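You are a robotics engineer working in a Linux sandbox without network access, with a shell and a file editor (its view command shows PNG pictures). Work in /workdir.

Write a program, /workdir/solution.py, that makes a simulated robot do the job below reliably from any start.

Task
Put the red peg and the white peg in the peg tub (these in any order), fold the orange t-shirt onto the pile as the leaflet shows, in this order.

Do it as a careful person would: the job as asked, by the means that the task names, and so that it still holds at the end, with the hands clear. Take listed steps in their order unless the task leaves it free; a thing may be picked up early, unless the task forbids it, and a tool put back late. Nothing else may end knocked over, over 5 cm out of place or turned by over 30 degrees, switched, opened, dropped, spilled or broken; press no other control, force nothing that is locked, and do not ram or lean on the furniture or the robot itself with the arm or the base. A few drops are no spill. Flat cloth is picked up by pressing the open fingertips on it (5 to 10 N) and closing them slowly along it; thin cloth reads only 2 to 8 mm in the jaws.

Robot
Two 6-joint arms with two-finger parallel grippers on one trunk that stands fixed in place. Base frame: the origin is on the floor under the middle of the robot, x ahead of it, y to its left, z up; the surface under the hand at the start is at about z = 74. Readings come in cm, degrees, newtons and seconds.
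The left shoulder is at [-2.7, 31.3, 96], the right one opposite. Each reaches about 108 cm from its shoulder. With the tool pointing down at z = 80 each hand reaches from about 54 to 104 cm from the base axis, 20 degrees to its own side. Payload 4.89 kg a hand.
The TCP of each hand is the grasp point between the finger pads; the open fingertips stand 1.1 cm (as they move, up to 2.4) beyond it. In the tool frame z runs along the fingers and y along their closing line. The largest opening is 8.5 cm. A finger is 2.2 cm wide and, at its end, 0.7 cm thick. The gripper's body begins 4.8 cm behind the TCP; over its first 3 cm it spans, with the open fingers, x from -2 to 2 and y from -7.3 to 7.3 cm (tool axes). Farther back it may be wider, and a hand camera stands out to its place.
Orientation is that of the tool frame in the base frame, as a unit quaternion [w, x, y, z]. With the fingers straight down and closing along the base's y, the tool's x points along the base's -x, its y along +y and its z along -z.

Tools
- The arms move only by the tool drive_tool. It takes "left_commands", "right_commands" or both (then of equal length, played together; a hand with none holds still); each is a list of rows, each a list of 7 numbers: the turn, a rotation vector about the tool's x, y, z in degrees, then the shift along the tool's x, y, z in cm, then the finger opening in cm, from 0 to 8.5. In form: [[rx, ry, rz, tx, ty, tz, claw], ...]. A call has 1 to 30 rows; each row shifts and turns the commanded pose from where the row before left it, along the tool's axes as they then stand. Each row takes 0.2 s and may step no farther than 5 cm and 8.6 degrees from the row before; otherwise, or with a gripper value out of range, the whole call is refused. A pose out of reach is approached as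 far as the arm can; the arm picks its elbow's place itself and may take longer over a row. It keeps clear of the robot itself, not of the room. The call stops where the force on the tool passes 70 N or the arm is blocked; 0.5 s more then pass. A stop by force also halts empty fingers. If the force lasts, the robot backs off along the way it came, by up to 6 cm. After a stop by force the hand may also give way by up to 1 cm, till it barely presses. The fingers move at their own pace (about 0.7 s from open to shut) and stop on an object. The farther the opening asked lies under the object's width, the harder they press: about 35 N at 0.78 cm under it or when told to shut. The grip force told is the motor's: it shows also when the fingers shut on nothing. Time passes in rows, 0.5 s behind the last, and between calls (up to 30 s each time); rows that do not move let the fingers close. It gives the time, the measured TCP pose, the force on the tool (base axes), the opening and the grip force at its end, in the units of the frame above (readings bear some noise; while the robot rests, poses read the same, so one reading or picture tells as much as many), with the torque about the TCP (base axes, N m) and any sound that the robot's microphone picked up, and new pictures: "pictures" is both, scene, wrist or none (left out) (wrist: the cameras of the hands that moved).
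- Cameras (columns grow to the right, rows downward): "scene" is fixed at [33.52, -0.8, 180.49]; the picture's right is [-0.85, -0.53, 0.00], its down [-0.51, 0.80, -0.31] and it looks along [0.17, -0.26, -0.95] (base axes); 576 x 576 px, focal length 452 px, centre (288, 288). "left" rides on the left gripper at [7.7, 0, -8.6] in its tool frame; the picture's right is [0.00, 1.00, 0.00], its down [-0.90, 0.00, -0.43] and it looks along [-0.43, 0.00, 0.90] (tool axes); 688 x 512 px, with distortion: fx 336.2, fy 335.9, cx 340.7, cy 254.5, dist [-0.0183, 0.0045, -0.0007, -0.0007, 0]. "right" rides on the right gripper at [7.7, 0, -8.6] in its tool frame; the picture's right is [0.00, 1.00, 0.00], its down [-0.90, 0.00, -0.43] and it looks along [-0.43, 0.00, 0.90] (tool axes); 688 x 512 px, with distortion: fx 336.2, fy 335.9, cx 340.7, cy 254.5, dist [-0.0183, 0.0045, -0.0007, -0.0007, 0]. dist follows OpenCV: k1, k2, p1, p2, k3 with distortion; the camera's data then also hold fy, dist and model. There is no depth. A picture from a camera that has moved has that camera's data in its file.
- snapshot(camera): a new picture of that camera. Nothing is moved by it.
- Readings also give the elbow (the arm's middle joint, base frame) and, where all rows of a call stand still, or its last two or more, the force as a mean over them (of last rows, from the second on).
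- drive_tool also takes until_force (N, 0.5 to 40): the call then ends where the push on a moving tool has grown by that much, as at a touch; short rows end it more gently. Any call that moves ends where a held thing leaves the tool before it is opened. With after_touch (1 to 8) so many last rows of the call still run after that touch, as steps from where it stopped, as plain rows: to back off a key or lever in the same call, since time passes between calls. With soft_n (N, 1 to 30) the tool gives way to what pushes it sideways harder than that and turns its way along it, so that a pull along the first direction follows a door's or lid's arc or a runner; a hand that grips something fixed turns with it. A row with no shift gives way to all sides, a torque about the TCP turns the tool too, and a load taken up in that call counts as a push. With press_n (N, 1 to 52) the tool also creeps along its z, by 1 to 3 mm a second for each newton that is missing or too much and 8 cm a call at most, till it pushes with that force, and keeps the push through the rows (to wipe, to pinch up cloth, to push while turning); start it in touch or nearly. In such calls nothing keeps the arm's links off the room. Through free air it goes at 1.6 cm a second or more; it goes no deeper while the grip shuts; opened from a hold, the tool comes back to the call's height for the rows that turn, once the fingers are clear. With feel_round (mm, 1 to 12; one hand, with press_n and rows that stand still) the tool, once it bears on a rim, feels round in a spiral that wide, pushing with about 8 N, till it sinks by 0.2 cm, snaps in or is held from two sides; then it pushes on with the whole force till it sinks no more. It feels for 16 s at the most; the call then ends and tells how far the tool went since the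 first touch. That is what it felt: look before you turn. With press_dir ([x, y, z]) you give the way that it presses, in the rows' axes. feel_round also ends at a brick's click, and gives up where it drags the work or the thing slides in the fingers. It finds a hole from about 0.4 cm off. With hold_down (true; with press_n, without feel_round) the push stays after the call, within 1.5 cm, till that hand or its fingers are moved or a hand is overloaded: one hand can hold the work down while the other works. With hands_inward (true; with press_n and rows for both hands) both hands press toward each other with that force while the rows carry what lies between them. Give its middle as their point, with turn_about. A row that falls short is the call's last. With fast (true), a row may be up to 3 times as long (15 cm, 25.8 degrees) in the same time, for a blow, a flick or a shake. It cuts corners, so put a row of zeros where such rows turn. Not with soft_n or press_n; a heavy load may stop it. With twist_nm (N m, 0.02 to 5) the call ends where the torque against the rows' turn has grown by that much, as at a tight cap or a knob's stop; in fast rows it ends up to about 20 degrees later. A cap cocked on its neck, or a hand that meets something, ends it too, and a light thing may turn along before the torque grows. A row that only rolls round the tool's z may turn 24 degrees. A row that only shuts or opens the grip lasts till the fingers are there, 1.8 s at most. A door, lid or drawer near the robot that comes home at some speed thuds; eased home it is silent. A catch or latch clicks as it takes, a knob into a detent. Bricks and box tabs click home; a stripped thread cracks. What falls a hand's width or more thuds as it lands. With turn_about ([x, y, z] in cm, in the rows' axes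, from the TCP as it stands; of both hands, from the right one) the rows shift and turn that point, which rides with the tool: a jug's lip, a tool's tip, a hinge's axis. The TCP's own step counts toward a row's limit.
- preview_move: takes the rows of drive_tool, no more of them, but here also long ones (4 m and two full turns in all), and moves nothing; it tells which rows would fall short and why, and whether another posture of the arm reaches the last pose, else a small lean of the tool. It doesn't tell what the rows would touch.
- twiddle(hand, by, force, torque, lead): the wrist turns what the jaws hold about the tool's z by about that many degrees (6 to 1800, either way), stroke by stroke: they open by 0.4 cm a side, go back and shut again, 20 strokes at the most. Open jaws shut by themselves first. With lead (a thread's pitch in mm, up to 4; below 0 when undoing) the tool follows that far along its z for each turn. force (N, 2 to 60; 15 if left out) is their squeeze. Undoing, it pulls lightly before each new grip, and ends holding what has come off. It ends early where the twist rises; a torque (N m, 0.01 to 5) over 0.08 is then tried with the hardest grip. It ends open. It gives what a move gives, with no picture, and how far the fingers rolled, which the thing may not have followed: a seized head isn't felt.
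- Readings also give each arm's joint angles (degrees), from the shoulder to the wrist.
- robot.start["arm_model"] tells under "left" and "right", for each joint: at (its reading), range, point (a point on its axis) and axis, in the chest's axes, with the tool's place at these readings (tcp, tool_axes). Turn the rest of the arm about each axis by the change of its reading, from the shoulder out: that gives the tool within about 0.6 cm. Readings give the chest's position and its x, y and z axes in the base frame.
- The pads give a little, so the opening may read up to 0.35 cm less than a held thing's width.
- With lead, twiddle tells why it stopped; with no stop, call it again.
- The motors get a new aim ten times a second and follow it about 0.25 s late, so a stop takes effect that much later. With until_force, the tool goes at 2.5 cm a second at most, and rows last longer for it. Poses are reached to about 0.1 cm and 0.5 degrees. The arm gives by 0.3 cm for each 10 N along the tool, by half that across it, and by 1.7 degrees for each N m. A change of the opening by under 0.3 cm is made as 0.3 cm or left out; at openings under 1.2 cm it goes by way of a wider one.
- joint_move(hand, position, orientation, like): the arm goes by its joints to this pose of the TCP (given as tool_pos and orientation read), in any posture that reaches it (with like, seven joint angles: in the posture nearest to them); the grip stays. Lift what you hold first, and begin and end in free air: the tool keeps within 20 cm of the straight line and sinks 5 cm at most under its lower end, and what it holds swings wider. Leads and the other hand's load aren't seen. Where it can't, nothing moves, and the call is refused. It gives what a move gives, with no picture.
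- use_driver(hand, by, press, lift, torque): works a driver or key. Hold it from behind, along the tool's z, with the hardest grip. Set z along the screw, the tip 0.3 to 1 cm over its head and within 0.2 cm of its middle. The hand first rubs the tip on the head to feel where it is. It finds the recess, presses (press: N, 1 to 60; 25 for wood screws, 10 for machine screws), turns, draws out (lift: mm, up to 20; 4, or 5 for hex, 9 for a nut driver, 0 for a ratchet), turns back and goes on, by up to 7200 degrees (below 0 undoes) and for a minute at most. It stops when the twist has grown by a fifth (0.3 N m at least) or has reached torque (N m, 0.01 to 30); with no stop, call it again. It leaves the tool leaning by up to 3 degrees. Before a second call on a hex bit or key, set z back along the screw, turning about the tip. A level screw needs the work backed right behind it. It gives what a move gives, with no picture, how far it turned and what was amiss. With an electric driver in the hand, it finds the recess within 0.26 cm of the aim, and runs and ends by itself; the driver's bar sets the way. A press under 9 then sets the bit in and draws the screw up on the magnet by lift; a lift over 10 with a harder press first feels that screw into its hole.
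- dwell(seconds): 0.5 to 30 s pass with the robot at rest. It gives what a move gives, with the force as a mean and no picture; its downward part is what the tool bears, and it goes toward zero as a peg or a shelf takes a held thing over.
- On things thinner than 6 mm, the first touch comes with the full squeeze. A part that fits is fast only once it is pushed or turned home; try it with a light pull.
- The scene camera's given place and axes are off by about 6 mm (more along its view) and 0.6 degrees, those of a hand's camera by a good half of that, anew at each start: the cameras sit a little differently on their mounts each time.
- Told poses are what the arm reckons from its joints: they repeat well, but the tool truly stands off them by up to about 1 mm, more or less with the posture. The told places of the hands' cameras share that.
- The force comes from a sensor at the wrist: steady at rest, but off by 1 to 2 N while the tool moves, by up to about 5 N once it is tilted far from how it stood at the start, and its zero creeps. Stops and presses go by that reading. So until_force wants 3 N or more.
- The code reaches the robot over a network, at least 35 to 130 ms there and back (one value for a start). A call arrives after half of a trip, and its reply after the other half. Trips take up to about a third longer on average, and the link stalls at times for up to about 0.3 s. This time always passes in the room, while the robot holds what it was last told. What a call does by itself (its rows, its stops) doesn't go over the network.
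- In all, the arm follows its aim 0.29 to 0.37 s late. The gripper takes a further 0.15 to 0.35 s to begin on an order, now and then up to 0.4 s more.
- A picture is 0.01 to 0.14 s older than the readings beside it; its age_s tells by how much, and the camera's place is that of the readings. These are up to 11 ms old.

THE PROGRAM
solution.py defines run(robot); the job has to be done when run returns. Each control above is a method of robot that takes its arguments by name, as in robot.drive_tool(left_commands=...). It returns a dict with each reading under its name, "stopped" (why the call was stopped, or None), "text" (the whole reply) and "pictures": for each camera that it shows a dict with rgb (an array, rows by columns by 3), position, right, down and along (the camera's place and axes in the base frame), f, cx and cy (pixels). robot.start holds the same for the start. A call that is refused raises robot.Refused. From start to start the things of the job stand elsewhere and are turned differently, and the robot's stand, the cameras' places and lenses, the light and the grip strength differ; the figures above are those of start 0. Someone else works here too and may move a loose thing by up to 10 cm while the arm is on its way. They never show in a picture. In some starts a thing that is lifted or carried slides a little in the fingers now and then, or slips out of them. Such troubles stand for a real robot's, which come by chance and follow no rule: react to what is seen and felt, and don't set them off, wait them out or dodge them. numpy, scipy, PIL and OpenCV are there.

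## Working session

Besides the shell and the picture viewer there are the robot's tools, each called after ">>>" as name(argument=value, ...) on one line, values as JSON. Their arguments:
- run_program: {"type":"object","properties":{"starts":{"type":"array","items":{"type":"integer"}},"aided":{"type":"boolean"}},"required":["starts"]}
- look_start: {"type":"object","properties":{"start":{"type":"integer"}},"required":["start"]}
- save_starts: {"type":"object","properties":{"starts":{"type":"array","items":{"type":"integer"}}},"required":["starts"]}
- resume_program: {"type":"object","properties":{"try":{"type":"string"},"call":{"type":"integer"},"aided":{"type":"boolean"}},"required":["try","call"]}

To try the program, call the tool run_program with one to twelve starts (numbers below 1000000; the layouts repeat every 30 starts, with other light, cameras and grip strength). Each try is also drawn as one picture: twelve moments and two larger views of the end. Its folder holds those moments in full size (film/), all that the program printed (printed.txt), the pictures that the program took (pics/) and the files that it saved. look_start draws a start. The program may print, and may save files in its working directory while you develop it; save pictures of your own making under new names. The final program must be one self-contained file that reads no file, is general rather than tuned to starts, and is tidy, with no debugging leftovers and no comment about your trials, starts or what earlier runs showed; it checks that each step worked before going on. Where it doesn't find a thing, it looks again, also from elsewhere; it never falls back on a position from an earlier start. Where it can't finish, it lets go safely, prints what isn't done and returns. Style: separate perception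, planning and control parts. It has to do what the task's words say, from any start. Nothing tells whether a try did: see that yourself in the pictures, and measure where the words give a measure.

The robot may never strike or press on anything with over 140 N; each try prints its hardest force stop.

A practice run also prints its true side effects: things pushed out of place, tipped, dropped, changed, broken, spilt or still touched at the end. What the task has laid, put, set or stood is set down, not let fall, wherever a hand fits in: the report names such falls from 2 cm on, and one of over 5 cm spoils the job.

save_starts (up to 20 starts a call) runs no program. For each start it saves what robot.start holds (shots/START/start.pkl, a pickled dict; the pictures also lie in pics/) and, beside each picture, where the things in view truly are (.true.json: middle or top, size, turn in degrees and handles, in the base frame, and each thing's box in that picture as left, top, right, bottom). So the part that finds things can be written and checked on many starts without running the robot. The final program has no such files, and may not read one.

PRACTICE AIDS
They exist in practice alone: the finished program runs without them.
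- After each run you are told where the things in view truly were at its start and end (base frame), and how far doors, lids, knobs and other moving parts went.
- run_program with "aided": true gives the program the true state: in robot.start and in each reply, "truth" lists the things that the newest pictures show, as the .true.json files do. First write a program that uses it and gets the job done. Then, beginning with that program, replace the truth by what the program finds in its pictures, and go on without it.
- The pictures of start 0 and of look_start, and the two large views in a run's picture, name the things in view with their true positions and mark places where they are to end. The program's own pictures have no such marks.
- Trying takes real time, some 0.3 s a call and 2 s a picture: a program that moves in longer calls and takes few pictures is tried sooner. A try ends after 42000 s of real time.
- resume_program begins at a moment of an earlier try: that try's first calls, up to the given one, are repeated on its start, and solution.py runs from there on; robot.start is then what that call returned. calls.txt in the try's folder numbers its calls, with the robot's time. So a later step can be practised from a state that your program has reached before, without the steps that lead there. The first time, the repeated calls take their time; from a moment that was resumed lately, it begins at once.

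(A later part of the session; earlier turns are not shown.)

```bash
cd /workdir; cat src/30_routes.py
```

```text
# ---------------------------------------------------------------- planning: routes for the arms

TRAVEL_HEIGHT = 20.0
PITCHES = np.arange(-52, 53, 4.0)
# Leans, outward from the shoulder and across: a moderate one any way, a strong one only outward.
LEANS = np.array([(i + j / 2, j * 0.866) for i, j in product(range(-7, 8), repeat=2)]) * 11.0
LEANS = LEANS[np.linalg.norm(LEANS, axis=1) < np.where(LEANS[:, 0] > 1.7 * np.abs(LEANS[:, 1]), 73, 51)]

Stage = namedtuple('Stage', 'spots cost centres radii steady')
Choice = namedtuple('Choice', 'cost yaw skew keys')
# Where a thing is to be looked for: a disc round a frame's origin, at some height.
Place = namedtuple('Place', 'frame radius height')


@dataclass
class Key:
    """A place that the fingertips pass, turned by so much since the hold; as the cloth is flipped over
    (from 0 to 1), so is the hold's skew. The planner picks the lean: any ('free'), one about the
    closing line ('level') or the wished one ('fixed'). It keeps the nearer to the wish the keener the key is,
    and changes it the less the steadier the key is."""
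    point: np.ndarray
    height: float
    turn: float = 0.0
    flip: float = 0.0
    wish: np.ndarray = (0.0, 0.0)
    mode: str = 'free'
    steady: float = 1.0
    fast: bool = False
    keen: float = 1.0


@dataclass
class Hold:
    """A place where a hand takes hold, the heading along which it closes, and by how much that may be skewed.
    With a tilt, the finger on the side of that heading stands lower than the other; with a scoop,
    that finger makes all the way as they close. A pinch presses with the force and should read the least width;
    one that sweeps should leave no cloth behind that finger."""
    point: np.ndarray
    height: float
    closing: float
    opening: float
    slack: float = 45.0
    tilt: float = 0.0
    scoop: bool = False
    hover: float = 6.0
    force: float = 7.0
    least: float = 0.08
    sweeps: bool = False

    def key(self, above, steady):
        return Key(self.point, self.height + above, wish=-self.tilt * towards(self.closing), mode='level', steady=steady,
                   keen=5 if self.sweeps and not above else 1)


@dataclass
class Move:
    """One way to do a step: a hold for each hand, the named legs that follow (name: hand: keys),
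    where it leaves the thing, how much less it is liked than the best way, and the mark that it aims at."""
    holds: dict
    legs: dict
    result: Place
    penalty: float = 0.0
    mark: Frame = None


@dataclass
class Plan:
    """A move with the spots of each hand for each leg, beginning with 'travel' and 'down'."""
    move: Move
    legs: dict
    cost: float


class Router:
    """Finds yaws and leans that keep both arms in reach, a gap apart and clear of the boxes.
    A hand with nothing to do rests so far outward."""

    def __init__(self, arms, boxes, gap, outward):
        self.arms, self.boxes, self.gap, self.outward = arms, boxes, gap, outward

    def options(self, hand, key, yaw):
        """The spots that serve a key, with their costs and spheres."""
        arm, wish, across = self.arms[hand], np.asarray(key.wish, float), towards(yaw + 90)
        leans = {'fixed': wish[None], 'level': PITCHES[:, None] * towards(yaw) + wish @ across * across,
                 'free': LEANS @ Frame(0, arm.bearing(key.point)).axes}[key.mode]
        spots = np.column_stack([np.tile([*key.point, key.height, yaw], (len(leans), 1)), leans])
        cost, centres, radii = arm.posture(spots, FAST_SPAN if key.fast else EASY_SPAN)
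        cost += key.keen * (np.linalg.norm(leans - wish, axis=1) / 30) ** 2
        bulk, reach = centres[:, :-FINGER_SPHERES], radii[:-FINGER_SPHERES]
        hits = bulk[:, :, 2] < reach + 1.0
        for box in self.boxes:
            hits |= np.hypot(box.distance(bulk[:, :, :2]), np.maximum(0, bulk[:, :, 2] - box.height)) < reach + 0.7
        fine = np.isfinite(cost) & ~hits.any(1)
        return Stage(spots[fine], cost[fine], centres[fine], radii, key.steady)

    @staticmethod
    def change(before, after):
        leans = (Frame(0, stage.spots[0, 3]).local(stage.spots[:, 4:]) for stage in (before, after))
        return after.steady * (cdist(*leans) / 20) ** 2

    def alone(self, stages):
        """The least cost of one arm's way if the other arm weren't there."""
        if any(len(stage.spots) == 0 for stage in stages):
            return np.inf
        cost = stages[0].cost
        for before, after in zip(stages, stages[1:]):
            cost = (cost[:, None] + self.change(before, after)).min(0) + after.cost
        return cost.min()

    def crowding(self, left, right):
        """What each pair of the two arms' spots costs by their nearness."""
        (p, p_squared), (q, q_squared) = ((np.float32(c), np.float32((c * c).sum(-1))) for c in
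                                          (left.centres.transpose(1, 0, 2), right.centres.transpose(1, 0, 2)))
        gap = np.full((len(left.spots), len(right.spots)), np.inf, np.float32)
        for centres, squared, radius in zip(p, p_squared, np.float32(left.radii)):
            apart = np.sqrt(np.abs(squared[:, None] + q_squared[:, None] - 2 * centres @ q.transpose(0, 2, 1)))
            gap = np.minimum(gap, (apart - np.float32(right.radii)[:, None, None]).min(0) - radius)
        return np.where(gap < self.gap, np.inf, (np.maximum(0, self.gap + 3 - gap) / 2) ** 2)

    def together(self, left, right, bound):
        """The cheapest ways of both arms through their stages, if under the bound: the cost and each arm's spots."""
        cost, trail = np.zeros((1, 1)), []
        for k in range(1, len(left)):
            by_left = cost.T[None] + self.change(left[k - 1], left[k]).T[:, None]
            by_right = by_left.min(2)[:, None] + self.change(right[k - 1], right[k]).T[None]
            trail.append((by_left.argmin(2), by_right.argmin(2)))
            cost = by_right.min(2) + left[k].cost[:, None] + right[k].cost + self.crowding(left[k], right[k])
            if not cost.min() < bound:
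                return np.inf, None
        i, j = np.unravel_index(cost.argmin(), cost.shape)
        spots = []
        for k in range(len(left) - 1, 0, -1):
            spots.append((left[k].spots[i], right[k].spots[j]))
            from_left, from_right = trail[k - 1]
            j = from_right[i, j]
            i = from_left[i, j]
        return cost.min(), dict(zip(HANDS, np.array(spots[::-1]).transpose(1, 0, 2)))

    def untwist(self, tips, sense):
        """Places that take two hands round each other, from tips till each is on its own side."""
        line = tips[0, :2] - tips[1, :2]
        twist = wrap(heading(line) - self.arms['left'].ahead - 90)
        if abs(twist) > 150 and twist * sense < 0:
            twist += 360 * sense
        count = int(max(0, abs(twist) - 45) / 18 + 0.99)
        middle, height = tips[:, :2].mean(0), np.maximum(tips[:, 2], TRAVEL_HEIGHT)
        places = [np.column_stack([tips[:, :2], height])] if count or (tips[:, 2] < 13).any() else []
        for k in range(1, count + 1):
            half = towards(heading(line) - np.sign(twist) * 18 * k) * max(np.linalg.norm(line) / 2, min(13, 7 + 1.5 * k))
            places.append(np.column_stack([[middle + half, middle - half], height]))
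        return places

    def way(self, start, goal, sense):
        """Places of both hands' fingertips between start and goal."""
        first, last = self.untwist(start, sense), self.untwist(goal, sense)[::-1]
        p, q = ([start] + first)[-1], (last + [goal])[0]
        count = max(2, int(np.linalg.norm(q - p, axis=1).max() / 14) + 1)
        between = [p + (q - p) * k / count for k in range(1, count)]
        for place in between:
            place[:, 2] = np.maximum(place[:, 2], TRAVEL_HEIGHT)
        return np.array(first + between + last)

    def ranked(self, hand, start, way, choices):
        """The five best of one arm's choices, each with its least cost, its own cost and its stages."""
        first = choices[0].keys[0]
        gone = np.cumsum(np.linalg.norm(np.diff([start[:3], *way, [*first.point, first.height]], axis=0), axis=1) + 3)
        found = []
        for cost, yaw, skew, keys in choices:
            work = [self.options(hand, key, yaw + key.turn - 2 * skew * key.flip) for key in keys]
            if np.isfinite(self.alone(work)):
                yaws = start[3] + (yaw - start[3]) * gone / gone[-1]
                stages = [Stage(start[None], np.zeros(1), None, None, 1.0)]
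                stages += [self.options(hand, Key(tip[:2], tip[2], steady=0.5), y) for tip, y in zip(way, yaws)]
                found.append((cost + self.alone(stages + work), cost, stages + work))
        return sorted((entry for entry in found if np.isfinite(entry[0])), key=lambda entry: entry[0])[:5]

    def solve(self, start, choices, names, bound=np.inf):
        """The cost and the spots for each leg; names tells to which leg each of the choices' keys belongs."""
        best = (bound, None)
        here = np.array([start[hand][:3] for hand in HANDS])
        goal = np.array([[*choices[hand][0].keys[0].point, choices[hand][0].keys[0].height] for hand in HANDS])
        for way in {way.tobytes(): way for way in (self.way(here, goal, sense) for sense in (1, -1))}.values():
            ranked = [self.ranked(hand, start[hand], way[:, k], choices[hand]) for k, hand in enumerate(HANDS)]
            for left, right in sorted(product(*ranked), key=lambda pair: pair[0][0] + pair[1][0])[:10]:
                if left[0] + right[0] > best[0] - 1:
                    break
                cost, spots = self.together(left[2], right[2], best[0] - left[1] - right[1])
                if cost + left[1] + right[1] < best[0]:
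                    labels = np.array(['travel'] * len(way) + names)
                    best = (cost + left[1] + right[1],
                            {name: {hand: spots[hand][labels == name] for hand in HANDS} for name in dict.fromkeys(labels)})
        return best

    @staticmethod
    def staying(spot, count=1):
        return [Choice(0.0, spot[3], 0.0, [Key(spot[:2], spot[2], wish=spot[4:], mode='fixed', steady=0.5)] * count)]

    def travel(self, start, goals):
        """The legs that take the empty hands to goals, and a hand without one to rest; None if there are none."""
        choices = {hand: self.staying(goals.get(hand, self.arms[hand].rest(self.outward))) for hand in HANDS}
        return self.solve(start, choices, ['travel'])[1]

    @staticmethod
    def refined(move):
        """The legs with keys put into their long stretches, but for those that go at a set pace."""
        last = {hand: hold.key(0, 1) for hand, hold in move.holds.items()}
        legs = {}
        for name, leg in move.legs.items():
            legs[name] = {hand: [] for hand in leg}
            for keys in zip(*leg.values()):
                length = max(np.hypot(np.linalg.norm(key.point - last[hand].point), key.height - last[hand].height)
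                             + abs(key.turn - last[hand].turn) / 8 for hand, key in zip(leg, keys))
                count = 1 if keys[0].fast or keys[0].steady >= 30 else int(length / 12) + 1
                for hand, key in zip(leg, keys):
                    lines = {field: np.linspace(getattr(last[hand], field), getattr(key, field), count + 1)
                             for field in ('point', 'height', 'turn', 'flip', 'wish')}
                    legs[name][hand] += [replace(key, **{field: line[k] for field, line in lines.items()})
                                         for k in range(1, count + 1)]
                    last[hand] = key
        return legs

    def plan(self, start, move, bound=np.inf):
        """A plan for the move that costs less than the bound, or None."""
        legs = self.refined(move)
        names = ['travel', 'down'] + [name for name, leg in legs.items() for _ in next(iter(leg.values()))]
        choices = {hand: self.staying(arm.rest(self.outward), len(names)) for hand, arm in self.arms.items()}
        for hand, hold in move.holds.items():
            keys = [hold.key(hold.hover, 0.5), hold.key(0, 30)] + [key for leg in legs.values() for key in leg[hand]]
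            bearing, choices[hand] = self.arms[hand].bearing(hold.point), []
            for skew, quarter in product(np.unique(np.linspace(-hold.slack, hold.slack, 7)), (90, -90)):
                roll = wrap(hold.closing + quarter + skew - bearing)
                cost = (5 * skew / max(hold.slack, 30)) ** 2 + (roll / 130) ** 2
                choices[hand].append(Choice(cost, bearing + roll, skew, keys))
        cost, spots = self.solve(start, choices, names, bound - move.penalty)
        if spots is None:
            return None
        for name in spots.keys() - {'travel'}:
            spots[name] = {hand: spots[name][hand] for hand in move.holds}
        return Plan(move, spots, cost + move.penalty)

    def best_plan(self, start, moves):
        """The best plan for any of the moves, or None. A move is skipped once an easy plan for a better one is found."""
        best = None
        for move in sorted(moves, key=lambda move: move.penalty):
            if best is None or best.cost > move.penalty + 8:
                best = self.plan(start, move, best.cost if best else np.inf) or best
        return best

    def viewpoints(self, hands, centre, radius, height):
        """Hands and spots from which the hand's camera sees a disc over its fingers, the steepest first."""
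        for lean, hand in product((-10, 0, 8, 16, 24, 32, 40), hands):
            yaw = self.arms[hand].bearing(centre)
            spot = np.array([0, 0, 0, yaw, *(lean * towards(yaw))])
            tcp, turn = tool_poses(spot)
            slant = np.radians(lean + 10.5)
            away = max(24, radius * (2.5 * np.cos(slant) + np.sin(slant)))
            camera = np.append(centre - away * np.sin(slant) * towards(yaw), height + away * np.cos(slant))
            spot[:3] = camera - turn[0] @ HAND_CAMERA - tcp[0]
            spot[2] = max(spot[2], 14)
            if self.arms[hand].posture(spot)[0][0] < 1:
                yield hand, spot
```

```bash
cd /workdir; cat src/35_moves.py
```

```text
# ---------------------------------------------------------------- planning: the moves of the job
# Each function yields the ways to do one step. A hold on cloth leaves the point under its inner finger
# between the fingertips, so that is the point which a fold takes to its mirror image.

PEG_CARRY = 7.5
SLEEVE_SPAN, HEM_SPAN = 41.0, 28.0
# The hands' way in a swing, from their farthest place, with heights: a short one, and one with a backswing.
SHORT_SWING = [(-26, 46), (-13, 41), (0, 37), (0, 47), (0, 36), (0, 22), (-3, 10)]
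LONG_SWING = [(0, 44), (-12, 41), (-24, 41), (-24, 48), (-12, 41), (0, 36), (0, 45), (0, 33), (0, 19), (-3, 9)]
LEAST_FLAP, MOST_BULGE = 4.0, 1.7
# Half the distance between the hands that carry the folded shirt, and how far inside its open end they hold it.
CARRY_SIDE, CARRY_INSET = 6.1, 5.5
# The folded shirt: a frame in its middle that heads for its open end, the left and the right tip of its collar
# as seen from the middle of the fold, the height of what it lies on, and whether its print is up.
Packet = namedtuple('Packet', 'frame length tips floor face_up')


def finger_room(hold, points):
    """How near some points come to the open fingertips of a hold."""
    local = np.abs(Frame(hold.point, hold.closing).local(points))
    return float(np.max(np.abs(local - [hold.opening / 2 + 0.45, 0]) - [0.45, FINGER_HALF_WIDTH], axis=1).min())


def peg_moves(peg, floor, others, tub, slot):
    """Takes a peg, with the fingers clear of the other pegs, to one side of the tub (slot: 1 or -1) and lowers it."""
    outline = np.linspace(PEG_OUTLINE, np.roll(PEG_OUTLINE, 1, 0), 8).reshape(-1, 2)
    place = tub.frame.outer([0, 1.5 * slot])
    for station, opening in product((0, 1, -1, 2), (4.2, 3.2)):
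        hold = Hold(peg.outer([station, 0]), floor + 0.25, peg.angle + 90, opening, slack=0, hover=7)
        room = min([0.7] + [finger_room(hold, other.outer(outline)) for other in others])
        for hand, skew, tilt in product(HANDS, (0, 25, -25), (0, 14)):
            turn = wrap(tub.frame.angle + skew - peg.angle, 180)
            goal = place + station * towards(peg.angle + turn)
            keys = [Key(point, height, by, wish=(tilt, 0), mode='level', steady=steady) for point, height, by, steady in
                    ((hold.point, PEG_CARRY, 0, 25), (goal, PEG_CARRY, turn, 25), (goal, 1.2, turn, 30))]
            yield Move({hand: hold}, {'carry': {hand: keys[:2]}, 'lower': {hand: keys[2:]}},
                       Place(Frame(place, 0), 5, TUB_FLOOR),
                       (abs(skew) + tilt) / 4 + 4 * abs(station) + 5 * (4.2 - opening) + 50 * (0.7 - room))


def abreast(line, span, path, turn, **how):
    """Keys for both hands, a span apart across a frame's first axis; path: places along it, with heights."""
    return {hand: [Key(line.outer([along, SIDE[hand] * span / 2]), height, turn, **how) for along, height in path]
            for hand in HANDS}


def inner_point(hold):
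    return hold.point - hold.opening / 2 * towards(hold.closing)


def clear_of(things, hold):
    """The hold, moved inward till its outer finger keeps off the things."""
    way = towards(hold.closing)
    for back in np.arange(0, 4, 0.25):
        if all(thing.distance(hold.point + (hold.opening / 2 + 0.7 - back) * way) > 2 for thing in things):
            break
    return replace(hold, point=hold.point - back * way)


def sleeve_holds(points):
    ends = sleeve_ends(points)
    across = heading(ends[0] - ends[1])
    grips = [end + 2.7 * unit(points[np.linalg.norm(points - end, axis=1) < 4].mean(0) - end) for end in ends]
    return {hand: Hold(grip, 1.0, across + 90, 4.0, slack=90, hover=13) for hand, grip in zip(HANDS, grips)}, across


def sleeve_moves(points, middle):
    """Lifts the heap by the sleeves that stick out of it, spreads them and lays it with the hem nearest."""
    holds, across = sleeve_holds(points)
    turn = wrap(90 - across)
    for end, aside in ((24, 0), (20, 0), (20, 2), (17, 2)):
        line = Frame(np.array([0, middle - aside]), 0)
        lift = abreast(line, 34, [(end - 14, 38)], turn)
        for hand, hold in holds.items():
            lift[hand].insert(0, Key(hold.point + 2 * SIDE[hand] * towards(across), 14))
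        lay = abreast(line, SLEEVE_SPAN, [(4, 36), (5.5, 29), (0.75 * end + 1.5, 14.5)], turn)
        for hand, keys in abreast(line, SLEEVE_SPAN - 2 * aside, [(end, 1.5)], turn).items():
            lay[hand] += keys
        spread = abreast(line, SLEEVE_SPAN + 4, [(end - 14, 38)], turn, steady=30)
        yield Move(holds, {'lift': lift, 'spread': spread, 'lay': lay}, Place(line.moved([end - 6, 0]), 26, 0.8),
                   24 - end + 2 * aside)


def fetch_moves(points, middle):
    """Drags the heap by one sleeve to where both hands reach it well."""
    holds, _ = sleeve_holds(points)
    goal = np.array([13, middle - 3])
    for hand in HANDS:
        hold = holds['right']
        keys = [Key(hold.point, 5), Key(hold.point + goal - points.mean(0), 5),
                Key(hold.point + goal - points.mean(0), 1.5)]
        yield Move({hand: hold}, {'lay': {hand: keys}}, Place(Frame(goal, 0), 20, 0.8))


def hem_moves(points, middle, hem):
    """Lifts the shirt by the corners of its hem, swings it out and draws it back flat, with the hem at a = hem."""
    corners = [extreme(points, (-1, 0.7 * SIDE[hand])) for hand in HANDS]
    edge = Frame(0, heading(corners[0] - corners[1]) - 90)
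    holds = {hand: Hold(np.maximum(corner + edge.outer([0.9, -1.4 * SIDE[hand]]), [1.8, -np.inf]), 0.7,
                        edge.angle + 180, 2.2) for hand, corner in zip(HANDS, corners)}
    line, turn = Frame(np.array([0, middle]), 0), -wrap(edge.angle)
    for far, path, penalty in ((25, SHORT_SWING, 0), (23, SHORT_SWING, 5), (20, LONG_SWING, 8), (18, LONG_SWING, 18),
                               (16, LONG_SWING, 40)):
        ahead = line.moved([far, 0])
        lift = abreast(line, HEM_SPAN, [(12, 44)], turn)
        for hand, hold in holds.items():
            lift[hand].insert(0, Key(hold.point + edge.outer([5, 0]), 14))
        legs = {'lift': lift, 'back': abreast(ahead, HEM_SPAN, path[:1], turn),
                'swing': abreast(ahead, HEM_SPAN, path[1:], turn, steady=100, fast=True),
                'lay': abreast(line, HEM_SPAN, [((far - 3 + hem) / 2, 5), (hem + 1, 1.2)], turn)}
        yield Move(holds, legs, Place(line.moved([hem + 20, 0]), 28, 0.4), penalty)


def flap_keys(crease, start, goal, high, end, pull=0.0):
    """Keys that take a held point over a crease, given as a frame on it that heads the way of the fold.
    With a pull, the cloth is first dragged so far the other way, and the crease with it."""
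    start, goal = start - [pull, 0], goal - [pull, 0]
    lean = -25 * towards(crease.angle)
    keys = []
    if pull:
        keys += [Key(crease.outer(start + [pull + 1.5, 0]), 5, wish=-lean / 3, steady=2),
                 Key(crease.outer(start + [0.69 * high - 1 - V.get('more', 2.4) * (abs(wrap(crease.angle)) > 45), 0]), 1.25 * high, steady=2)]
    for angle in np.radians([50, 90, 130, 180][bool(pull):]):
        part = (1 - np.cos(angle)) / 2
        keys.append(Key(crease.outer(start + part * (goal - start)), 0.8 + part * (end - 0.8) + high * np.sin(angle),
                        0, part, -lean * np.cos(angle), steady=2))
    return keys


def wiped(keys, way, lower=0.0):
    """For each hand, the key at which the opened fingers have stroked the end of the cloth flat."""
    ends = {hand: keys[hand][-1] for hand in keys}
    return {hand: [replace(end, point=end.point + way, height=end.height - lower, steady=30)] for hand, end in ends.items()}


def flap_places(shirt, side, half_width):
    """Where a flap that still lies out can be taken: lists of places at the sleeve and at the hem, the best first."""
    tip = extreme(shirt.points[shirt.points[:, 0] > 20], (0, side))[0]
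    hem = np.clip(extreme(shirt.points, (-1, 0.7 * side))[0], 0, 4) + 2.2
    stations = {'sleeve': [tip - back for back in V.get('places', (0, 3, 6, 10)) if tip - back > 18], 'hem': [hem]}
    places = {part: [np.array([along, side * edge]) for along, edge in zip(alongs, shirt.edge(side, alongs))
                     if edge > half_width + LEAST_FLAP] for part, alongs in stations.items()}
    return {part: group for part, group in places.items() if group}


def side_moves(shirt, side, half_width, body, things, pull, alone=True):
    """Folds one side and its sleeve in; body is half the width of the flat shirt. A hand alone does one part."""
    groups = flap_places(shirt, side, half_width)
    crease = Frame(shirt.frame.outer([0, side * half_width]), shirt.frame.angle - 90 * side)
    choices = [(list(groups), 0)]
    if len(groups) > 1 and alone:
        choices += [([V.get('first', 'sleeve')], 60), (['hem'], 200)]
    for (parts, penalty), order in product(choices, (HANDS, HANDS[::-1])):
        drawn = pull if len(parts) > 1 else 0
        for places in product(*(enumerate(groups[part]) for part in parts)):
            holds, keys = {}, {}
            for hand, part, (_, place) in zip(order, parts, places):
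                hold = Hold(shirt.frame.outer(place - [0, 0.8 * side]), 0.7, crease.angle + 180, 3.4, tilt=5)
                holds[hand] = clear_of(things, hold)
                start = crease.local(inner_point(holds[hand]))
                flat = start if part == 'sleeve' else crease.local(shirt.frame.outer([2.2, side * (body - 2.5)]))
                goal = flat * [-1, 1] + [-0.4 if len(parts) > 1 else V.get('over', (1.0, 0.6))[part == 'hem'], 0]
                keys[hand] = flap_keys(crease, start, goal, max(6 if drawn else 2.5, -0.62 * start[0]),
                                       2.0 if part == 'sleeve' else 1.6, drawn)
            yield Move(holds, {'lay': keys, 'wipe': wiped(keys, 3 * towards(crease.angle))},
                       Place(shirt.middle.moved(-drawn * towards(crease.angle)), 27, 0.5),
                       penalty + 12 * sum(rank for rank, _ in places))


def bulge(shirt, side, half_width):
    """Where a folded side stands out most beyond its crease, and by how much."""
    stations = np.arange(1, shirt.length - 4)
    over = np.convolve(np.nan_to_num(shirt.edge(side, stations) - half_width), np.ones(5) / 5, 'valid')
    return float(np.average(stations[2:-2], weights=np.exp(8 * (over - over.max())))), float(over.max())


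def tuck_moves(shirt, side, half_width):
    """Draws the top layer of a flap inward where its crease bulges."""
    along, over = bulge(shirt, side, half_width)
    way = towards(shirt.frame.angle - 90 * side)
    hold = Hold(shirt.frame.outer([along, side * (half_width + over - 2.0)]), 1.2, heading(-way), 2.6, slack=30)
    travel = (over - 1.0) / 0.55 + 1.0
    keys = [Key(hold.point + travel / 2 * way, 2.4, steady=10), Key(hold.point + travel * way, 1.4, steady=10)]
    for hand in HANDS:
        yield Move({hand: hold}, {'lay': {hand: keys}, 'wipe': wiped({hand: keys}, 2 * way)}, Place(shirt.middle, 27, 0.5))


def hem_hold(shirt, side):
    """A hold at a corner of the folded hem. The outer finger stands on the table, if there is room for it."""
    corner, closing = shirt.frame.outer(shirt.corner(side) - [0, 2.0 * side]), shirt.frame.angle + 180
    if corner[0] < 1.6:
        return Hold(np.maximum(corner + [0.8, 0], [0.3, -np.inf]), 1.0, closing, 3.4, 30, 5, True, least=0.27)
    return Hold(np.maximum(corner + [1.1, 0], [2.8, -np.inf]), 1.0, closing, 3.8, 30, 13, True, force=9, least=0.27)


def hem_up_moves(shirt, goal):
    """Folds the hem up to just short of the collar and draws the fold to a = goal."""
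    length = shirt.length / 2 + V.get('short', 1.0)
    crease = Frame(shirt.frame.outer([shirt.length - length, 0]), shirt.frame.angle)
    wanted, way = max(0.0, crease.origin[0] - goal), towards(crease.angle)
    holds = {hand: hem_hold(shirt, SIDE[hand]) for hand in HANDS}
    starts = {hand: crease.local(inner_point(hold)) for hand, hold in holds.items()}
    for pull in (wanted, 0.85 * wanted, 0.7 * wanted, 0):
        keys = {hand: flap_keys(crease, start, start * [-1, 1] - [0.1, 0], 9 + 0.35 * min(pull, 18), 2.0, pull)
                for hand, start in starts.items()}
        yield Move(holds, {'raise': {hand: keys[hand][:-2] for hand in HANDS},
                           'lay': {hand: keys[hand][-2:] for hand in HANDS}, 'wipe': wiped(keys, 3.5 * way, 0.5)},
                   Place(crease.moved((length / 2 - pull) * way), 18, 1.2), 2 * (wanted - pull),
                   mark=crease.moved((length - pull) * way))


def carry_keys(start, end, hang, floors, station, twist, flip):
    """Keys for a hand that holds so far from the fold, at a station across it; start and end are frames on the fold."""
    def key(frame, along, across, height, lean, turn, flipped):
        return Key(frame.outer([along, across]), height, turn, flip * flipped, -lean * towards(frame.angle), steady=6)

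    top, over, count = max(*floors, 1.0) + hang + 3, start.outer([0.45 * hang, 0]), int(abs(twist) / 20) + 1
    keys = [key(start, along, station, height, lean, 0, flipped) for along, height, lean, flipped in
            ((hang, floors[0] + 3, 10, 0), (0.6 * hang, floors[0] + 0.8 * hang, 0, 0.3), (0.45 * hang, top, 0, 0.5))]
    for part in np.arange(1, count + 1) / count:
        middle = Frame(over + part * (end.origin - over), start.angle + part * twist)
        keys.append(key(middle, 0, station, top, 0, part * twist, 0.5))
    return keys + [key(end, along, -station if flip else station, floors[1] + height, lean, twist, flipped)
                   for along, height, lean, flipped in
                   ((0.3, hang + 0.3, 0, 0.5), (3.7, hang - 1.7, 0, 0.5), (0.55 * hang, 0.62 * hang, 8, 0.6),
                    (0.85 * hang, 0.3 * hang + 0.7, 15, 0.8), (hang, 1.7, 20, 1))]


def carry_moves(packet, goal):
    """Lifts the folded shirt by its open end, turns it as it hangs and lays it as the goal lies:
    onward, or else back over its fold, which turns it over."""
    flip, hang = packet.face_up != goal.face_up, packet.tips[:, 0].min() - V.get('inset', CARRY_INSET)
    start = Frame(packet.frame.outer([-packet.length / 2, 0]), packet.frame.angle)
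    end = Frame(goal.frame.outer([-packet.length / 2 + (-0.8 if flip else 1.0), 0]), goal.frame.angle)
    least = wrap(end.angle - start.angle + 180 * flip)
    twists = [least] + [least - 360 * np.sign(least)] * int(abs(least) > 140)
    styles = V.get('styles', ((16, 0, 0), (12, 0, 15), (12, 30, 30), (8, 30, 50))) if packet.floor == 0 else ((6, 0, 0), (6, 30, 20))
    for (tilt, slack, penalty), tips, twist in product(styles, (packet.tips, packet.tips[::-1]), twists):
        holds, keys = {}, {}
        for hand, (tip, station) in zip(HANDS, tips):
            opening = min(8.4, tip + 1.1 - hang)
            height = packet.floor + 0.3 + (opening / 2 + 0.7) * np.sin(np.radians(tilt))
            holds[hand] = Hold(start.outer([hang + opening / 2, station]), height, start.angle, opening, slack, tilt, True,
                               force=V.get('force', 12), least=0.3, sweeps=True)
            keys[hand] = carry_keys(start, end, hang, (packet.floor, goal.floor), station, twist, flip)
        yield Move(holds, {'carry': {hand: keys[hand][:-5] for hand in HANDS},
                           'lay': {hand: keys[hand][-5:] for hand in HANDS},
                           'wipe': wiped(keys, 5.5 * towards(end.angle), -V.get('wipeup', 0.3))},
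                   Place(goal.frame, 18, goal.floor + 1.3), penalty)


def halfway_places(packet, arms, things, face_up):
    """Places on the table for the folded shirt, turned about a quarter to either side, the easiest to reach first."""
    half = np.array([packet.length / 2, 10])
    rim = np.array([(x, y) for x in (-1, 0, 1, 1.45) for y in (-1, 0, 1)]) * half
    found = []
    for sense, twist in product((1, -1), V.get('twists', (75, 90, 105))):
        angle = arms['left'].ahead + sense * twist + 180 * (face_up != packet.face_up)
        options = []
        for middle in product(np.arange(12., 31, 2), np.arange(10., 41, 2)):
            frame = Frame(np.array(middle), angle)
            points = frame.outer(rim)
            if points[:, 0].min() > 2 and all(thing.distance(points).min() > 3 for thing in things):
                reach = np.array([arm.distance(point) for arm in arms.values() for point in points[[0, 2, 6, 8]]])
                effort = np.sum(np.maximum(0, reach - 80) ** 2) + np.sum(np.maximum(0, 52 - reach) ** 2)
                options.append((effort + 0.05 * np.sum((frame.origin - packet.frame.origin) ** 2), frame))
        found += sorted(options, key=lambda option: option[0])[:1]
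    return [packet._replace(frame=frame, face_up=face_up) for _, frame in sorted(found, key=lambda option: option[0])]


def misfit(packet, pile):
    """How far a corner of the packet would move at most in being squared on the pile."""
    corners = np.array([[1, 1], [1, -1], [-1, -1], [-1, 1]]) * pile.half
    return float(np.linalg.norm(packet.middle.outer(corners) - pile.frame.outer(corners), axis=1).max())


def faults(packet, pile):
    """In what the packet on the pile isn't neat."""
    points = pile.frame.local(packet.frame.outer(packet.points))
    low, high = points.min(0), points.max(0)
    checks = {'its size is not that of the pile': np.abs(high - low - 2 * pile.half).max() > 2.5,
              'its edges are off those of the pile': np.abs([low + pile.half, high - pile.half]).max() > 2.5,
              'it is not square': len(points) * PIXEL ** 2 < 0.8 * np.prod(high - low)}
    return [fault for fault, found in checks.items() if found]
```

```bash
cd /workdir; cat src/40_control.py; cat src/50_job.py
```

```text
# ---------------------------------------------------------------- control: the hands


class Hands:
    """Drives the arms through spots and takes pictures, in the work frame."""

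    def __init__(self, robot):
        self.robot = robot
        self.reading = robot.start
        self.frame = Frame(np.zeros(2), 0.0)
        self.yaw = dict.fromkeys(HANDS, 0.0)
        self.opening = {hand: min(8.5, robot.start[hand + '_width']) for hand in HANDS}

    def set_frame(self, frame):
        self.yaw = {hand: yaw + self.frame.angle - frame.angle for hand, yaw in self.yaw.items()}
        self.frame = frame

    def pose(self, hand):
        w, x, y, z = self.reading[hand + '_orientation']
        turn = Rotation.from_euler('z', -self.frame.angle, degrees=True) * Rotation.from_quat([x, y, z, w])
        return self.frame.place(self.reading[hand + '_tool_pos']), turn.as_matrix()

    def spots(self, hands=HANDS):
        return {hand: spot_of(*self.pose(hand), self.yaw[hand]) for hand in hands}

    def width(self, hand):
        return self.reading[hand + '_width']

    def steps(self, tracks, step, turn):
        """The tracks cut into steps that fit a row, the same number for each hand."""
        last, cut = self.spots(tracks), {hand: [] for hand in tracks}
        for goals in zip(*tracks.values()):
            for count in range(1, 200):
                lines = [np.linspace(last[hand], goal, count + 1) for hand, goal in zip(tracks, goals)]
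                if all(np.linalg.norm(np.diff(p, axis=0), axis=1).max() <= step
                       and Rotation.from_matrix(t[:-1].transpose(0, 2, 1) @ t[1:]).magnitude().max() <= np.radians(turn)
                       for p, t in map(tool_poses, lines)):
                    break
            for hand, line in zip(tracks, lines):
                cut[hand] += list(line[1:])
                last[hand] = line[-1]
        return cut

    def rows(self, hand, spots, opening):
        position, turn = self.pose(hand)
        rows = []
        for p, t in zip(*tool_poses(np.array(spots))):
            spin = Rotation.from_matrix(turn.T @ t).as_rotvec(degrees=True)
            rows.append([*map(float, spin), *map(float, turn.T @ (p - position)), float(opening)])
            position, turn = p, t
        return rows

    def can_follow(self, legs):
        """Whether the robot's own preview finds the legs in reach."""
        tracks = {hand: [spot] for hand, spot in self.spots().items()}
        for leg in legs.values():
            count = len(next(iter(leg.values())))
            for hand, track in tracks.items():
                track += list(leg[hand]) if hand in leg else track[-1:] * count
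        chosen = np.unique(np.linspace(len(tracks['left']) - 1, 1, 30).round().astype(int))
        rows = {hand + '_commands': self.rows(hand, np.array(track)[chosen], self.opening[hand])
                for hand, track in tracks.items()}
        try:
            text = self.robot.preview_move(**rows)['text']
        except self.robot.Refused:
            return True
        shortfalls = re.findall(r'short by ([\d.]+) cm and ([\d.]+) degrees', text)
        return all(float(cm) < 0.8 and float(degrees) < 4 for cm, degrees in shortfalls)

    def drive(self, rows, **how):
        try:
            self.reading = self.robot.drive_tool(**{hand + '_commands': rows[hand] for hand in rows}, **how)
        except self.robot.Refused as refusal:
            raise Trouble(f'a move was refused: {refusal}') from None
        for hand in rows:
            self.opening[hand] = rows[hand][-1][6]
        return self.reading['stopped']

    def follow(self, tracks, opening=None, step=4.9, rest=0, **how):
        """Goes through the spots. Tells whether it ended on a touch that was asked for."""
        cut = self.steps(tracks, *((14.9, 25.5) if how.get('fast') else (step, 8.5)))
        rows = {}
        for hand, spots in cut.items():
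            spots += spots[-1:] * rest
            rows[hand] = self.rows(hand, spots, (opening or {}).get(hand, self.opening[hand]))
        count = len(next(iter(rows.values())))
        for first in range(0, count, 30):
            stopped = self.drive({hand: rows[hand][first:first + 30] for hand in rows}, **how)
            for hand, spots in cut.items():
                near = spots[(first + min(count, first + 30)) // 2 if stopped else min(count, first + 30) - 1]
                self.yaw[hand] = spot_of(*self.pose(hand), near[3])[3]
            if stopped and 'until_force' in how and 'as much as was asked' in stopped:
                return True
            if stopped:
                raise Trouble(f'a move was stopped: {stopped}')
        for hand, spot in self.spots(cut).items():
            if np.linalg.norm((spot - cut[hand][-1])[:3]) > 2.0:
                raise Trouble(f'the {hand} hand fell short')
        return False

    def grip(self, openings):
        """Rows that only move the fingers; openings: hand: one opening for each row."""
        if self.drive({hand: [[0.0] * 6 + [float(w)] for w in openings[hand]] for hand in openings}):
            raise Trouble(f'the grip was stopped: {self.reading["stopped"]}')

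    def pinch(self, holds, harder):
        """Presses the open fingertips on the cloth and closes them slowly along it; the tool follows a little later."""
        widest = max(hold.opening for hold in holds.values())
        still, count = int(3 + 0.9 * widest), max(4, int(widest / 0.75))
        shut = np.clip((np.arange(still + count + 2) + 1 - still) / count, 0, 1)
        shares = np.diff(np.interp(np.arange(len(shut) + 1) - 1.75, np.arange(len(shut)), shut))
        rows = {}
        for hand, hold in holds.items():
            turn = self.pose(hand)[1]
            closing = towards(hold.closing + wrap(heading(turn[:, 1]) - hold.closing, 180))
            sink = np.sin(np.radians(hold.tilt)) + 0.06 * hold.sweeps
            way = -turn.T @ np.append(hold.scoop * closing, sink) * hold.opening / 2
            rows[hand] = [[0.0] * 3 + list(map(float, way * share)) + [float(hold.opening * (1 - part))]
                          for share, part in zip(shares, shut)]
        if self.drive(rows, press_n=max(hold.force for hold in holds.values()) + harder):
            raise Trouble(f'the pinch was stopped: {self.reading["stopped"]}')

    def let_go(self, hands, opening, rise):
        self.grip({hand: [opening] * 2 for hand in hands})
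        self.follow({hand: [spot + [0, 0, rise, 0, 0, 0]] for hand, spot in self.spots(hands).items()})

    def retrace(self, legs):
        """Goes back to where the legs begin, from the spot of theirs that is nearest."""
        tracks = {hand: np.concatenate([leg[hand] for leg in legs]) for hand in legs[0]}
        off = sum(np.linalg.norm(tracks[hand][:, :3] - spot[:3], axis=1) for hand, spot in self.spots(tracks).items())
        self.follow({hand: track[max(0, off.argmin() - 1)::-1] for hand, track in tracks.items()}, step=3.5)

    def picture(self, camera):
        """A new picture, with its camera's place and axes in the work frame."""
        picture = dict(self.robot.snapshot(camera=camera)['pictures'][camera])
        picture.update({axis: self.frame.direction(picture[axis]) for axis in ('right', 'down', 'along')},
                       position=self.frame.place(picture['position']), on_hand=camera in HANDS)
        return picture


# ---------------------------------------------------------------- control: the job

# The gap between the arms and how far outward an idle one rests, tried in this order.
CAUTION = ((2.5, 40), (4.0, 15), (5.5, 65))
LEAFLET = Box(Frame(np.array([70., 25.]), 0), np.array([15., 32.]), 27)
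PACE = {'lift': {}, 'back': {'step': 3, 'rest': 4}, 'swing': {'fast': True}, 'raise': {'step': 3.5},
        'carry': {'step': 3.5, 'rest': 2}, 'lay': {'step': 3.5}, 'wipe': {'step': 1.5}}


class Job:
    def __init__(self, robot):
        self.hands = Hands(robot)
        self.arms = {hand: Arm(hand, self.hands.frame) for hand in HANDS}
        self.boxes, self.tried = {}, []
        self.pile_place = self.place = self.middle = None

    # ---- moving and looking

    def checked(self, search, legs_of):
        """What search finds with the least caution that the robot's preview accepts, else the first it finds."""
        first = None
        for gap, outward in CAUTION:
            found = search(Router(self.arms, list(self.boxes.values()), gap, outward), self.hands.spots())
            if found and self.hands.can_follow(legs_of(found)):
                return found
            first = first or found
            if not first and outward == CAUTION[1][1]:
                break
        return first

    def go(self, goals):
        """Takes the empty hands to goals, or to rest. Tells whether there was a way."""
        legs = self.checked(lambda router, start: router.travel(start, goals), lambda legs: legs)
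        if legs:
            self.hands.follow(legs['travel'], opening=dict.fromkeys(goals, 8.5))
        return bool(legs)

    def approach(self, moves):
        """Plans the best of the moves and takes the hands over its holds."""
        moves = list(moves)
        plan = self.checked(lambda router, start: router.best_plan(start, moves), lambda plan: plan.legs)
        if plan is None:
            raise Trouble('it is out of reach')
        self.hands.follow(plan.legs['travel'], opening={hand: hold.opening for hand, hold in plan.move.holds.items()})
        return plan

    def view(self, centre, radius, height, hands=HANDS):
        """A picture of a disc by a hand's camera, or None."""
        hands = sorted(hands, key=lambda hand: self.arms[hand].distance(centre))
        for hand, spot in Router(self.arms, [], *CAUTION[0]).viewpoints(hands, np.asarray(centre), radius, height):
            if self.go({hand: spot}):
                return self.hands.picture(hand)
        return None

    def look(self, name, find, centre, radius, height=0.0, hands=HANDS):
        """What find makes of a picture of a disc; failing that, of pictures from farther off and from either side."""
        for wider, eyes in ((0, hands), (6, hands[:1]), (6, hands[-1:]), (14, hands)):
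            picture = self.view(centre, radius + wider, height, eyes)
            found = None if picture is None else find(picture)
            if found is not None:
                return found
        raise Trouble(f'the {name} was not found')

    @staticmethod
    def repeat(name, look, done, act, tries):
        """Looks and acts in turn till the step is seen to be done, or so many times; gives what was seen last."""
        TAG[0] = name
        seen = look()
        for _ in range(tries):
            if done(seen):
                break
            try:
                act(seen)
            except Trouble as trouble:
                print(f'{name}: {trouble}')
            seen = look()
        return seen

    def until(self, name, look, done, act, tries):
        """The same for a step without which the job can't go on."""
        seen = self.repeat(name, look, done, act, tries)
        if not done(seen):
            raise Trouble(f'{name} did not work')
        return seen

    # ---- the table

    def set_frame(self, inner):
        """Works from now on in a frame that is given in the present one."""
        frame = Frame(self.hands.frame.outer(inner.origin), self.hands.frame.angle + inner.angle)
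        self.pile_place = inner.local(self.pile_place)
        self.place = self.place._replace(frame=Frame(inner.local(self.place.frame.origin), 0))
        self.hands.set_frame(frame)
        self.arms = {hand: Arm(hand, frame) for hand in HANDS}

    def survey(self):
        for outward in (40, 65, 15):
            self.go({hand: arm.rest(outward) for hand, arm in self.arms.items()})
            layout = find_layout(self.hands.picture('scene'))
            if layout:
                break
        else:
            raise Trouble('the pile and the shirt were not found')
        self.pile_place, heap, frame = layout
        self.place = Place(Frame(heap, 0), 20, 0.8)
        self.set_frame(frame)
        self.boxes = {'leaflet': LEAFLET, 'heap': Box(self.place.frame, np.array([3.5, 3.5]), 10)}
        about = self.pile_place[0] + np.array([-4.5, 4.5])
        self.set_frame(self.look('edge of the table',
                                 lambda picture: table_frame(picture, self.pile_place, 0, 4, about), (8, 5), 26))
        self.see_pile()

    def see_pile(self):
        pile = self.look('pile', lambda picture: find_pile(picture, self.pile_place), self.pile_place, 16, PILE_HEIGHT)
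        self.boxes['pile'], self.pile_place = pile, pile.frame.origin
        return pile

    def see_tub(self):
        """The tub, and the colours of the pegs that are in it."""
        def find(picture):
            tub = find_tub(picture, near)
            return tub and (tub, [colour for colour in PEGS if peg_in_tub(picture, colour, tub)])

        if 'tub' in self.boxes:
            near = self.boxes['tub'].frame.origin
        else:
            near = self.pile_place + [22, 0]
            near = self.look('tub', find, near, 22, TUB_HEIGHT)[0].frame.origin
        self.boxes['tub'], pegs = self.look('tub', find, near, 11, TUB_HEIGHT)
        return self.boxes['tub'], pegs

    # ---- the pegs

    def see_pegs(self, colours):
        """The frames of those pegs that are found, each with the height of what it lies on: the pile or the table."""
        pile, tub = self.boxes['pile'], self.boxes['tub']
        round_pile = [pile.frame.outer(place) for place in ((16, 0), (0, 14), (0, -14), (16, 16), (16, -16))]
        for centre, radius in [(pile.frame.origin, 13), *((place, 15) for place in round_pile), (pile.frame.origin, 18)]:
            picture, pegs = self.view(centre, radius, PILE_HEIGHT), {}
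            for colour, floor in product(colours, (0.0, PILE_HEIGHT)) if picture else ():
                peg = find_peg(picture, colour, centre, radius, floor)
                if peg and (pile.distance(peg.origin) == 0) == (floor > 0) and tub.distance(peg.origin) > 0:
                    pegs[colour] = peg, floor
            if pegs:
                return pegs
        raise Trouble(f'the {colours[0]} peg was not found')

    def move_peg(self, colours, tub):
        """Moves the peg that has been tried least."""
        pegs = self.see_pegs(colours)
        colour = min(pegs, key=self.tried.count)
        self.tried.append(colour)
        peg, floor = pegs.pop(colour)
        plan = self.approach(peg_moves(peg, floor, [other for other, _ in pegs.values()], tub, PEGS[colour]))
        ((hand, hold),), legs = plan.move.holds.items(), plan.legs
        opening = hold.opening
        try:
            self.hands.follow(legs['down'], until_force=5)
            there = find_peg(self.hands.picture(hand), colour, peg.origin, 1.5, floor, peg.angle + np.array([-8, 0, 8]))
            if there is None or self.hands.spots()[hand][2] > floor + 1.0:
                raise Trouble('the peg is not between the fingers')
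            self.hands.grip({hand: [0.8] * 3})
            if not 1.1 < self.hands.width(hand) < 2.3:
                raise Trouble('the fingers did not get the peg')
            self.carry_peg(hand, legs, tub)
            opening = self.hands.width(hand) + 0.9
        finally:
            self.hands.let_go([hand], opening, 9)

    def carry_peg(self, hand, legs, tub):
        """Lowers the peg into the tub; if the tub isn't there any more, back to where it was taken."""
        self.hands.follow(legs['carry'])
        shift = tub_shift(self.hands.picture(hand), tub)
        if shift is None or np.linalg.norm(shift) < 2:
            self.hands.follow(legs['lower'], until_force=5)
            if self.hands.spots()[hand][2] < 2.8:
                return
        self.hands.follow({hand: legs['carry'][hand][::-1]})
        self.hands.follow(legs['down'], until_force=5)
        raise Trouble('the way into the tub is not free')

    def stow_pegs(self):
        def move_next(seen):
            tub, stowed = seen
            self.move_peg([colour for colour in PEGS if colour not in stowed], tub)

        self.until('stowing the pegs', self.see_tub, lambda seen: len(seen[1]) == len(PEGS), move_next, 9)

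    # ---- the shirt

    def see_shirt(self, hands=HANDS):
        """The points that the shirt covers."""
        frame, radius, height = self.place
        return self.look('shirt', lambda picture: find_shirt(picture, frame.origin, height), frame.origin, radius,
                         height, hands)

    def measure(self, straight, guide=None):
        return Outline(self.see_shirt(), self.place.frame.angle, straight, guide)

    def has_cloth(self, hand, hold):
        if not hold.least < self.hands.width(hand) < 1.8:
            return False
        if not hold.sweeps:
            return True
        spot = self.hands.spots()[hand]
        return left_behind(self.hands.picture(hand), Frame(spot[:2], hold.closing), PILE_HEIGHT * (spot[2] > 3)) < 1.2

    def take_hold(self, plan):
        """Pinches the cloth. A hand that did not get it well lets go and tries again, harder."""
        holds = plan.move.holds
        for harder in (0, 3, 6):
            if harder:
                self.hands.let_go(holds, 2.5, 3)
                self.hands.follow({hand: plan.legs['travel'][hand][-1:] for hand in holds},
                                  opening={hand: hold.opening for hand, hold in holds.items()})
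            self.hands.follow({hand: plan.legs['down'][hand] for hand in holds}, step=3.1)
            self.hands.pinch(holds, harder)
            holds = {hand: hold for hand, hold in holds.items() if not self.has_cloth(hand, hold)}
            if not holds:
                return
        if any(hold.sweeps or not 0.08 < self.hands.width(hand) < 1.8 for hand, hold in holds.items()):
            raise Trouble('the fingers did not get the cloth')

    def handle(self, moves):
        """Pinches the cloth, does the best of the moves and lets go; after trouble, where it took hold."""
        plan = self.approach(moves)
        holds, legs = plan.move.holds, {name: leg for name, leg in plan.legs.items() if name != 'travel'}
        try:
            self.take_hold(plan)
            for name in plan.move.legs:
                if name == 'spread':
                    self.spread(legs)
                    continue
                if name == 'wipe':
                    self.hands.grip({hand: [2.5] * 2 for hand in holds})
                self.hands.follow(legs[name], **PACE[name])
                if name == 'raise':
                    self.aim(legs, plan.move.mark)
            self.place = plan.move.result
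        except Trouble:
            self.hands.retrace(list(legs.values()))
            raise
        finally:
            self.hands.let_go(holds, 3.6, 7)

    def spread(self, legs):
        """Parts the hands till the cloth is taut, and makes them keep a little less than that span."""
        self.hands.follow(legs['spread'], until_force=3.5)
        spots = self.hands.spots()
        more = min(2.0, spots['left'][1] - spots['right'][1] - 1 - SLEEVE_SPAN)
        legs['lay'] = {hand: legs['lay'][hand] + [0, SIDE[hand] * more / 2, 0, 0, 0, 0] for hand in HANDS}

    def aim(self, legs, collar):
        """Shifts the rest of the hem's way by as much as the collar lies off its mark."""
        shift = collar_shift([self.hands.picture(hand) for hand in HANDS], collar)
        for name in ('lay', 'wipe') if shift is not None else ():
            legs[name] = {hand: legs[name][hand] + [*shift, 0, 0, 0, 0] for hand in HANDS}

    def open_heap(self):
        def see():
            if 'heap' not in self.boxes:
                return self.see_shirt()
            return common(*(self.see_shirt((hand,)) for hand in HANDS))

        def lift(points):
            self.boxes['heap'] = replace(self.boxes.get('heap', heap), frame=Frame(points.mean(0), 0))
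            self.handle([*sleeve_moves(points, self.middle),
                         *(replace(move, penalty=60) for move in fetch_moves(points, self.middle))])
            del self.boxes['heap']

        heap = self.boxes['heap']
        self.until('spreading the sleeves', see, lambda points: np.ptp(points[:, 1]) > 35, lift, 4)
        self.boxes.pop('heap', None)

    def lay_flat(self):
        """Swings the shirt out till it lies smooth, or at last with no more than a pleat."""
        def is_flat(points, slack=0.0):
            try:
                return Outline(points, 0, 22.5).lies_open(slack)
            except Trouble:
                return False

        reach = min(arm.distance((36, self.middle + 10)) for arm in self.arms.values())
        hem = np.interp(reach, [97, 102, 108], [4.6, 3.5, 2.2])
        points = self.repeat('laying the shirt flat', self.see_shirt, is_flat,
                             lambda points: self.handle(hem_moves(points, self.middle, hem)), 3)
        if not is_flat(points, 1.0):
            raise Trouble('the shirt does not lie flat')
        return Outline(points, 0, 22.5)

    def fold_side(self, side, half_width, body, guide, pull=0.0):
        """Folds one side in, going by the other side, which lies so far to the left of the middle line."""
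        def see():
            return self.measure(22.5, guide)

        self.until('folding a side in', see, lambda shirt: not flap_places(shirt, side, half_width),
                   lambda shirt: self.handle(side_moves(shirt, side, half_width, body, self.things(), pull)), 4)
        return self.repeat('tucking a side in', see, lambda shirt: bulge(shirt, side, half_width)[1] < V.get('bulge', MOST_BULGE),
                           lambda shirt: self.handle(tuck_moves(shirt, side, half_width)), V.get('tucks', 2))

    def fold_sides(self, shirt):
        """The right side first; if the left one is out of reach of both hands, the shirt is drawn over in that fold."""
        half_width, body = self.boxes['pile'].half[1] - 0.5, shirt.width / 2
        router = Router(self.arms, list(self.boxes.values()), *CAUTION[0])
        plan = router.best_plan(self.hands.spots(), side_moves(shirt, 1, half_width, body, [], 0, alone=False))
        room = shirt.frame.origin[1] - half_width - self.left_of_things() - V.get('gap', 2.0)
        pull = room if room > 3 and (plan is None or plan.cost > 30 or V.get('pull')) else 0
        shirt = self.fold_side(-1, half_width, body, body, pull)
        folded = np.nanmedian(shirt.edge(-1, np.arange(3, 22.5)))
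        self.fold_side(1, np.clip(2 * half_width - folded, half_width - 0.9, half_width + 0.4), body, -folded)

    def things(self):
        return [self.boxes['pile'], self.boxes['tub']]

    def left_of_things(self):
        return max(self.boxes['pile'].corners[:, 1].max(), self.boxes['tub'].corners[:, 1].max() - 1.8)

    def fold_hem(self):
        """The farther off the shirt lies, the nearer its fold is drawn, if need be over the table's edge."""
        def fold(shirt):
            far = max(self.arms[hand].distance((27, shirt.middle.origin[1] + SIDE[hand] * CARRY_SIDE)) for hand in HANDS)
            self.handle(hem_up_moves(shirt, V.get('foldat', np.interp(far, [83, 93], [3.5, -5.5]))))

        length = 2 * self.boxes['pile'].half[0]
        self.until('folding the hem up', lambda: self.measure(35), lambda shirt: shirt.length < length + 5, fold, 3)

    def see_packet(self):
        """The folded shirt and its outline. One that hangs over the edge is taken to be as long as the pile."""
        frame, radius, height = self.place
        points, face_up = self.look('shirt', lambda picture: find_packet(picture, frame.origin, height), frame.origin,
                                    radius, height)
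        shirt, pile = Outline(points, frame.angle, 19), self.boxes['pile']
        if np.abs([shirt.length, shirt.width] - 2 * pile.half).max() > 6:
            raise Trouble('the shirt has come unfolded')
        floor = pile.height if pile.distance(shirt.middle.origin) == 0 else 0.0
        length = 2 * pile.half[0] - 0.3 if shirt.frame.origin[0] < 0 else shirt.length
        return Packet(Frame(shirt.frame.outer([shirt.length - length / 2, 0]), shirt.frame.angle), length,
                      shirt.collar_tips(CARRY_SIDE) + [length - shirt.length, 0], floor, face_up), shirt

    def carry_on(self, packet):
        """Carries the folded shirt onto the pile or, where the hands can't turn it so far at once, half the way."""
        pile = self.boxes['pile']
        goal = packet._replace(frame=pile.frame, floor=pile.height, face_up=True)
        moves = list(carry_moves(packet, goal))
        router = Router(self.arms, list(self.boxes.values()), *CAUTION[0])
        if abs(wrap(goal.frame.angle - packet.frame.angle + 180 * (not packet.face_up))) > 150:
            direct = None if V.get('two') else router.best_plan(self.hands.spots(), moves)
            if direct:
                return self.handle([direct.move])
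            moves = []
            for place in halfway_places(packet, self.arms, self.things(), V.get('early', True))[:4]:
                onward = router.best_plan(self.hands.spots(), carry_moves(place, goal))
                moves += [replace(move, penalty=move.penalty + onward.cost) for move in carry_moves(packet, place) if onward]
        self.handle(moves)

    def stack(self):
        pile = self.see_pile()
        self.until('turning the shirt over', lambda: self.see_packet()[0], lambda packet: packet.face_up and packet.floor,
                   self.carry_on, 5)
        _, shirt = self.repeat('squaring the shirt', self.see_packet,
                               lambda seen: misfit(seen[1], pile) < V.get('misfit', 2.3),
                               lambda seen: self.carry_on(seen[0]), V.get('shifts', 1))
        if faults(shirt, pile):
            raise Trouble('the shirt is folded, but ' + ' and '.join(faults(shirt, pile)))

    def fold_shirt(self):
        self.see_pile()
        self.middle = max(self.left_of_things() + 24.8, self.arms['left'].base[1] - V.get('mid', 64))
        self.open_heap()
        self.fold_sides(self.lay_flat())
        self.fold_hem()
        self.stack()


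PEGS = {'white': -1, 'red': 1}


def run(robot):
    job = Job(robot)
    to_do = {'put the pegs in the tub': job.stow_pegs, 'fold the shirt onto the pile': job.fold_shirt}
    try:
        job.survey()
        for name, step in list(to_do.items()):
            step()
            del to_do[name]
    except Trouble as trouble:
        print(f'Not done: {"; ".join(to_do)} ({trouble}).')
    try:
        job.go({})
    except Trouble as trouble:
        print(f'The hands could not be drawn back ({trouble}).')
```

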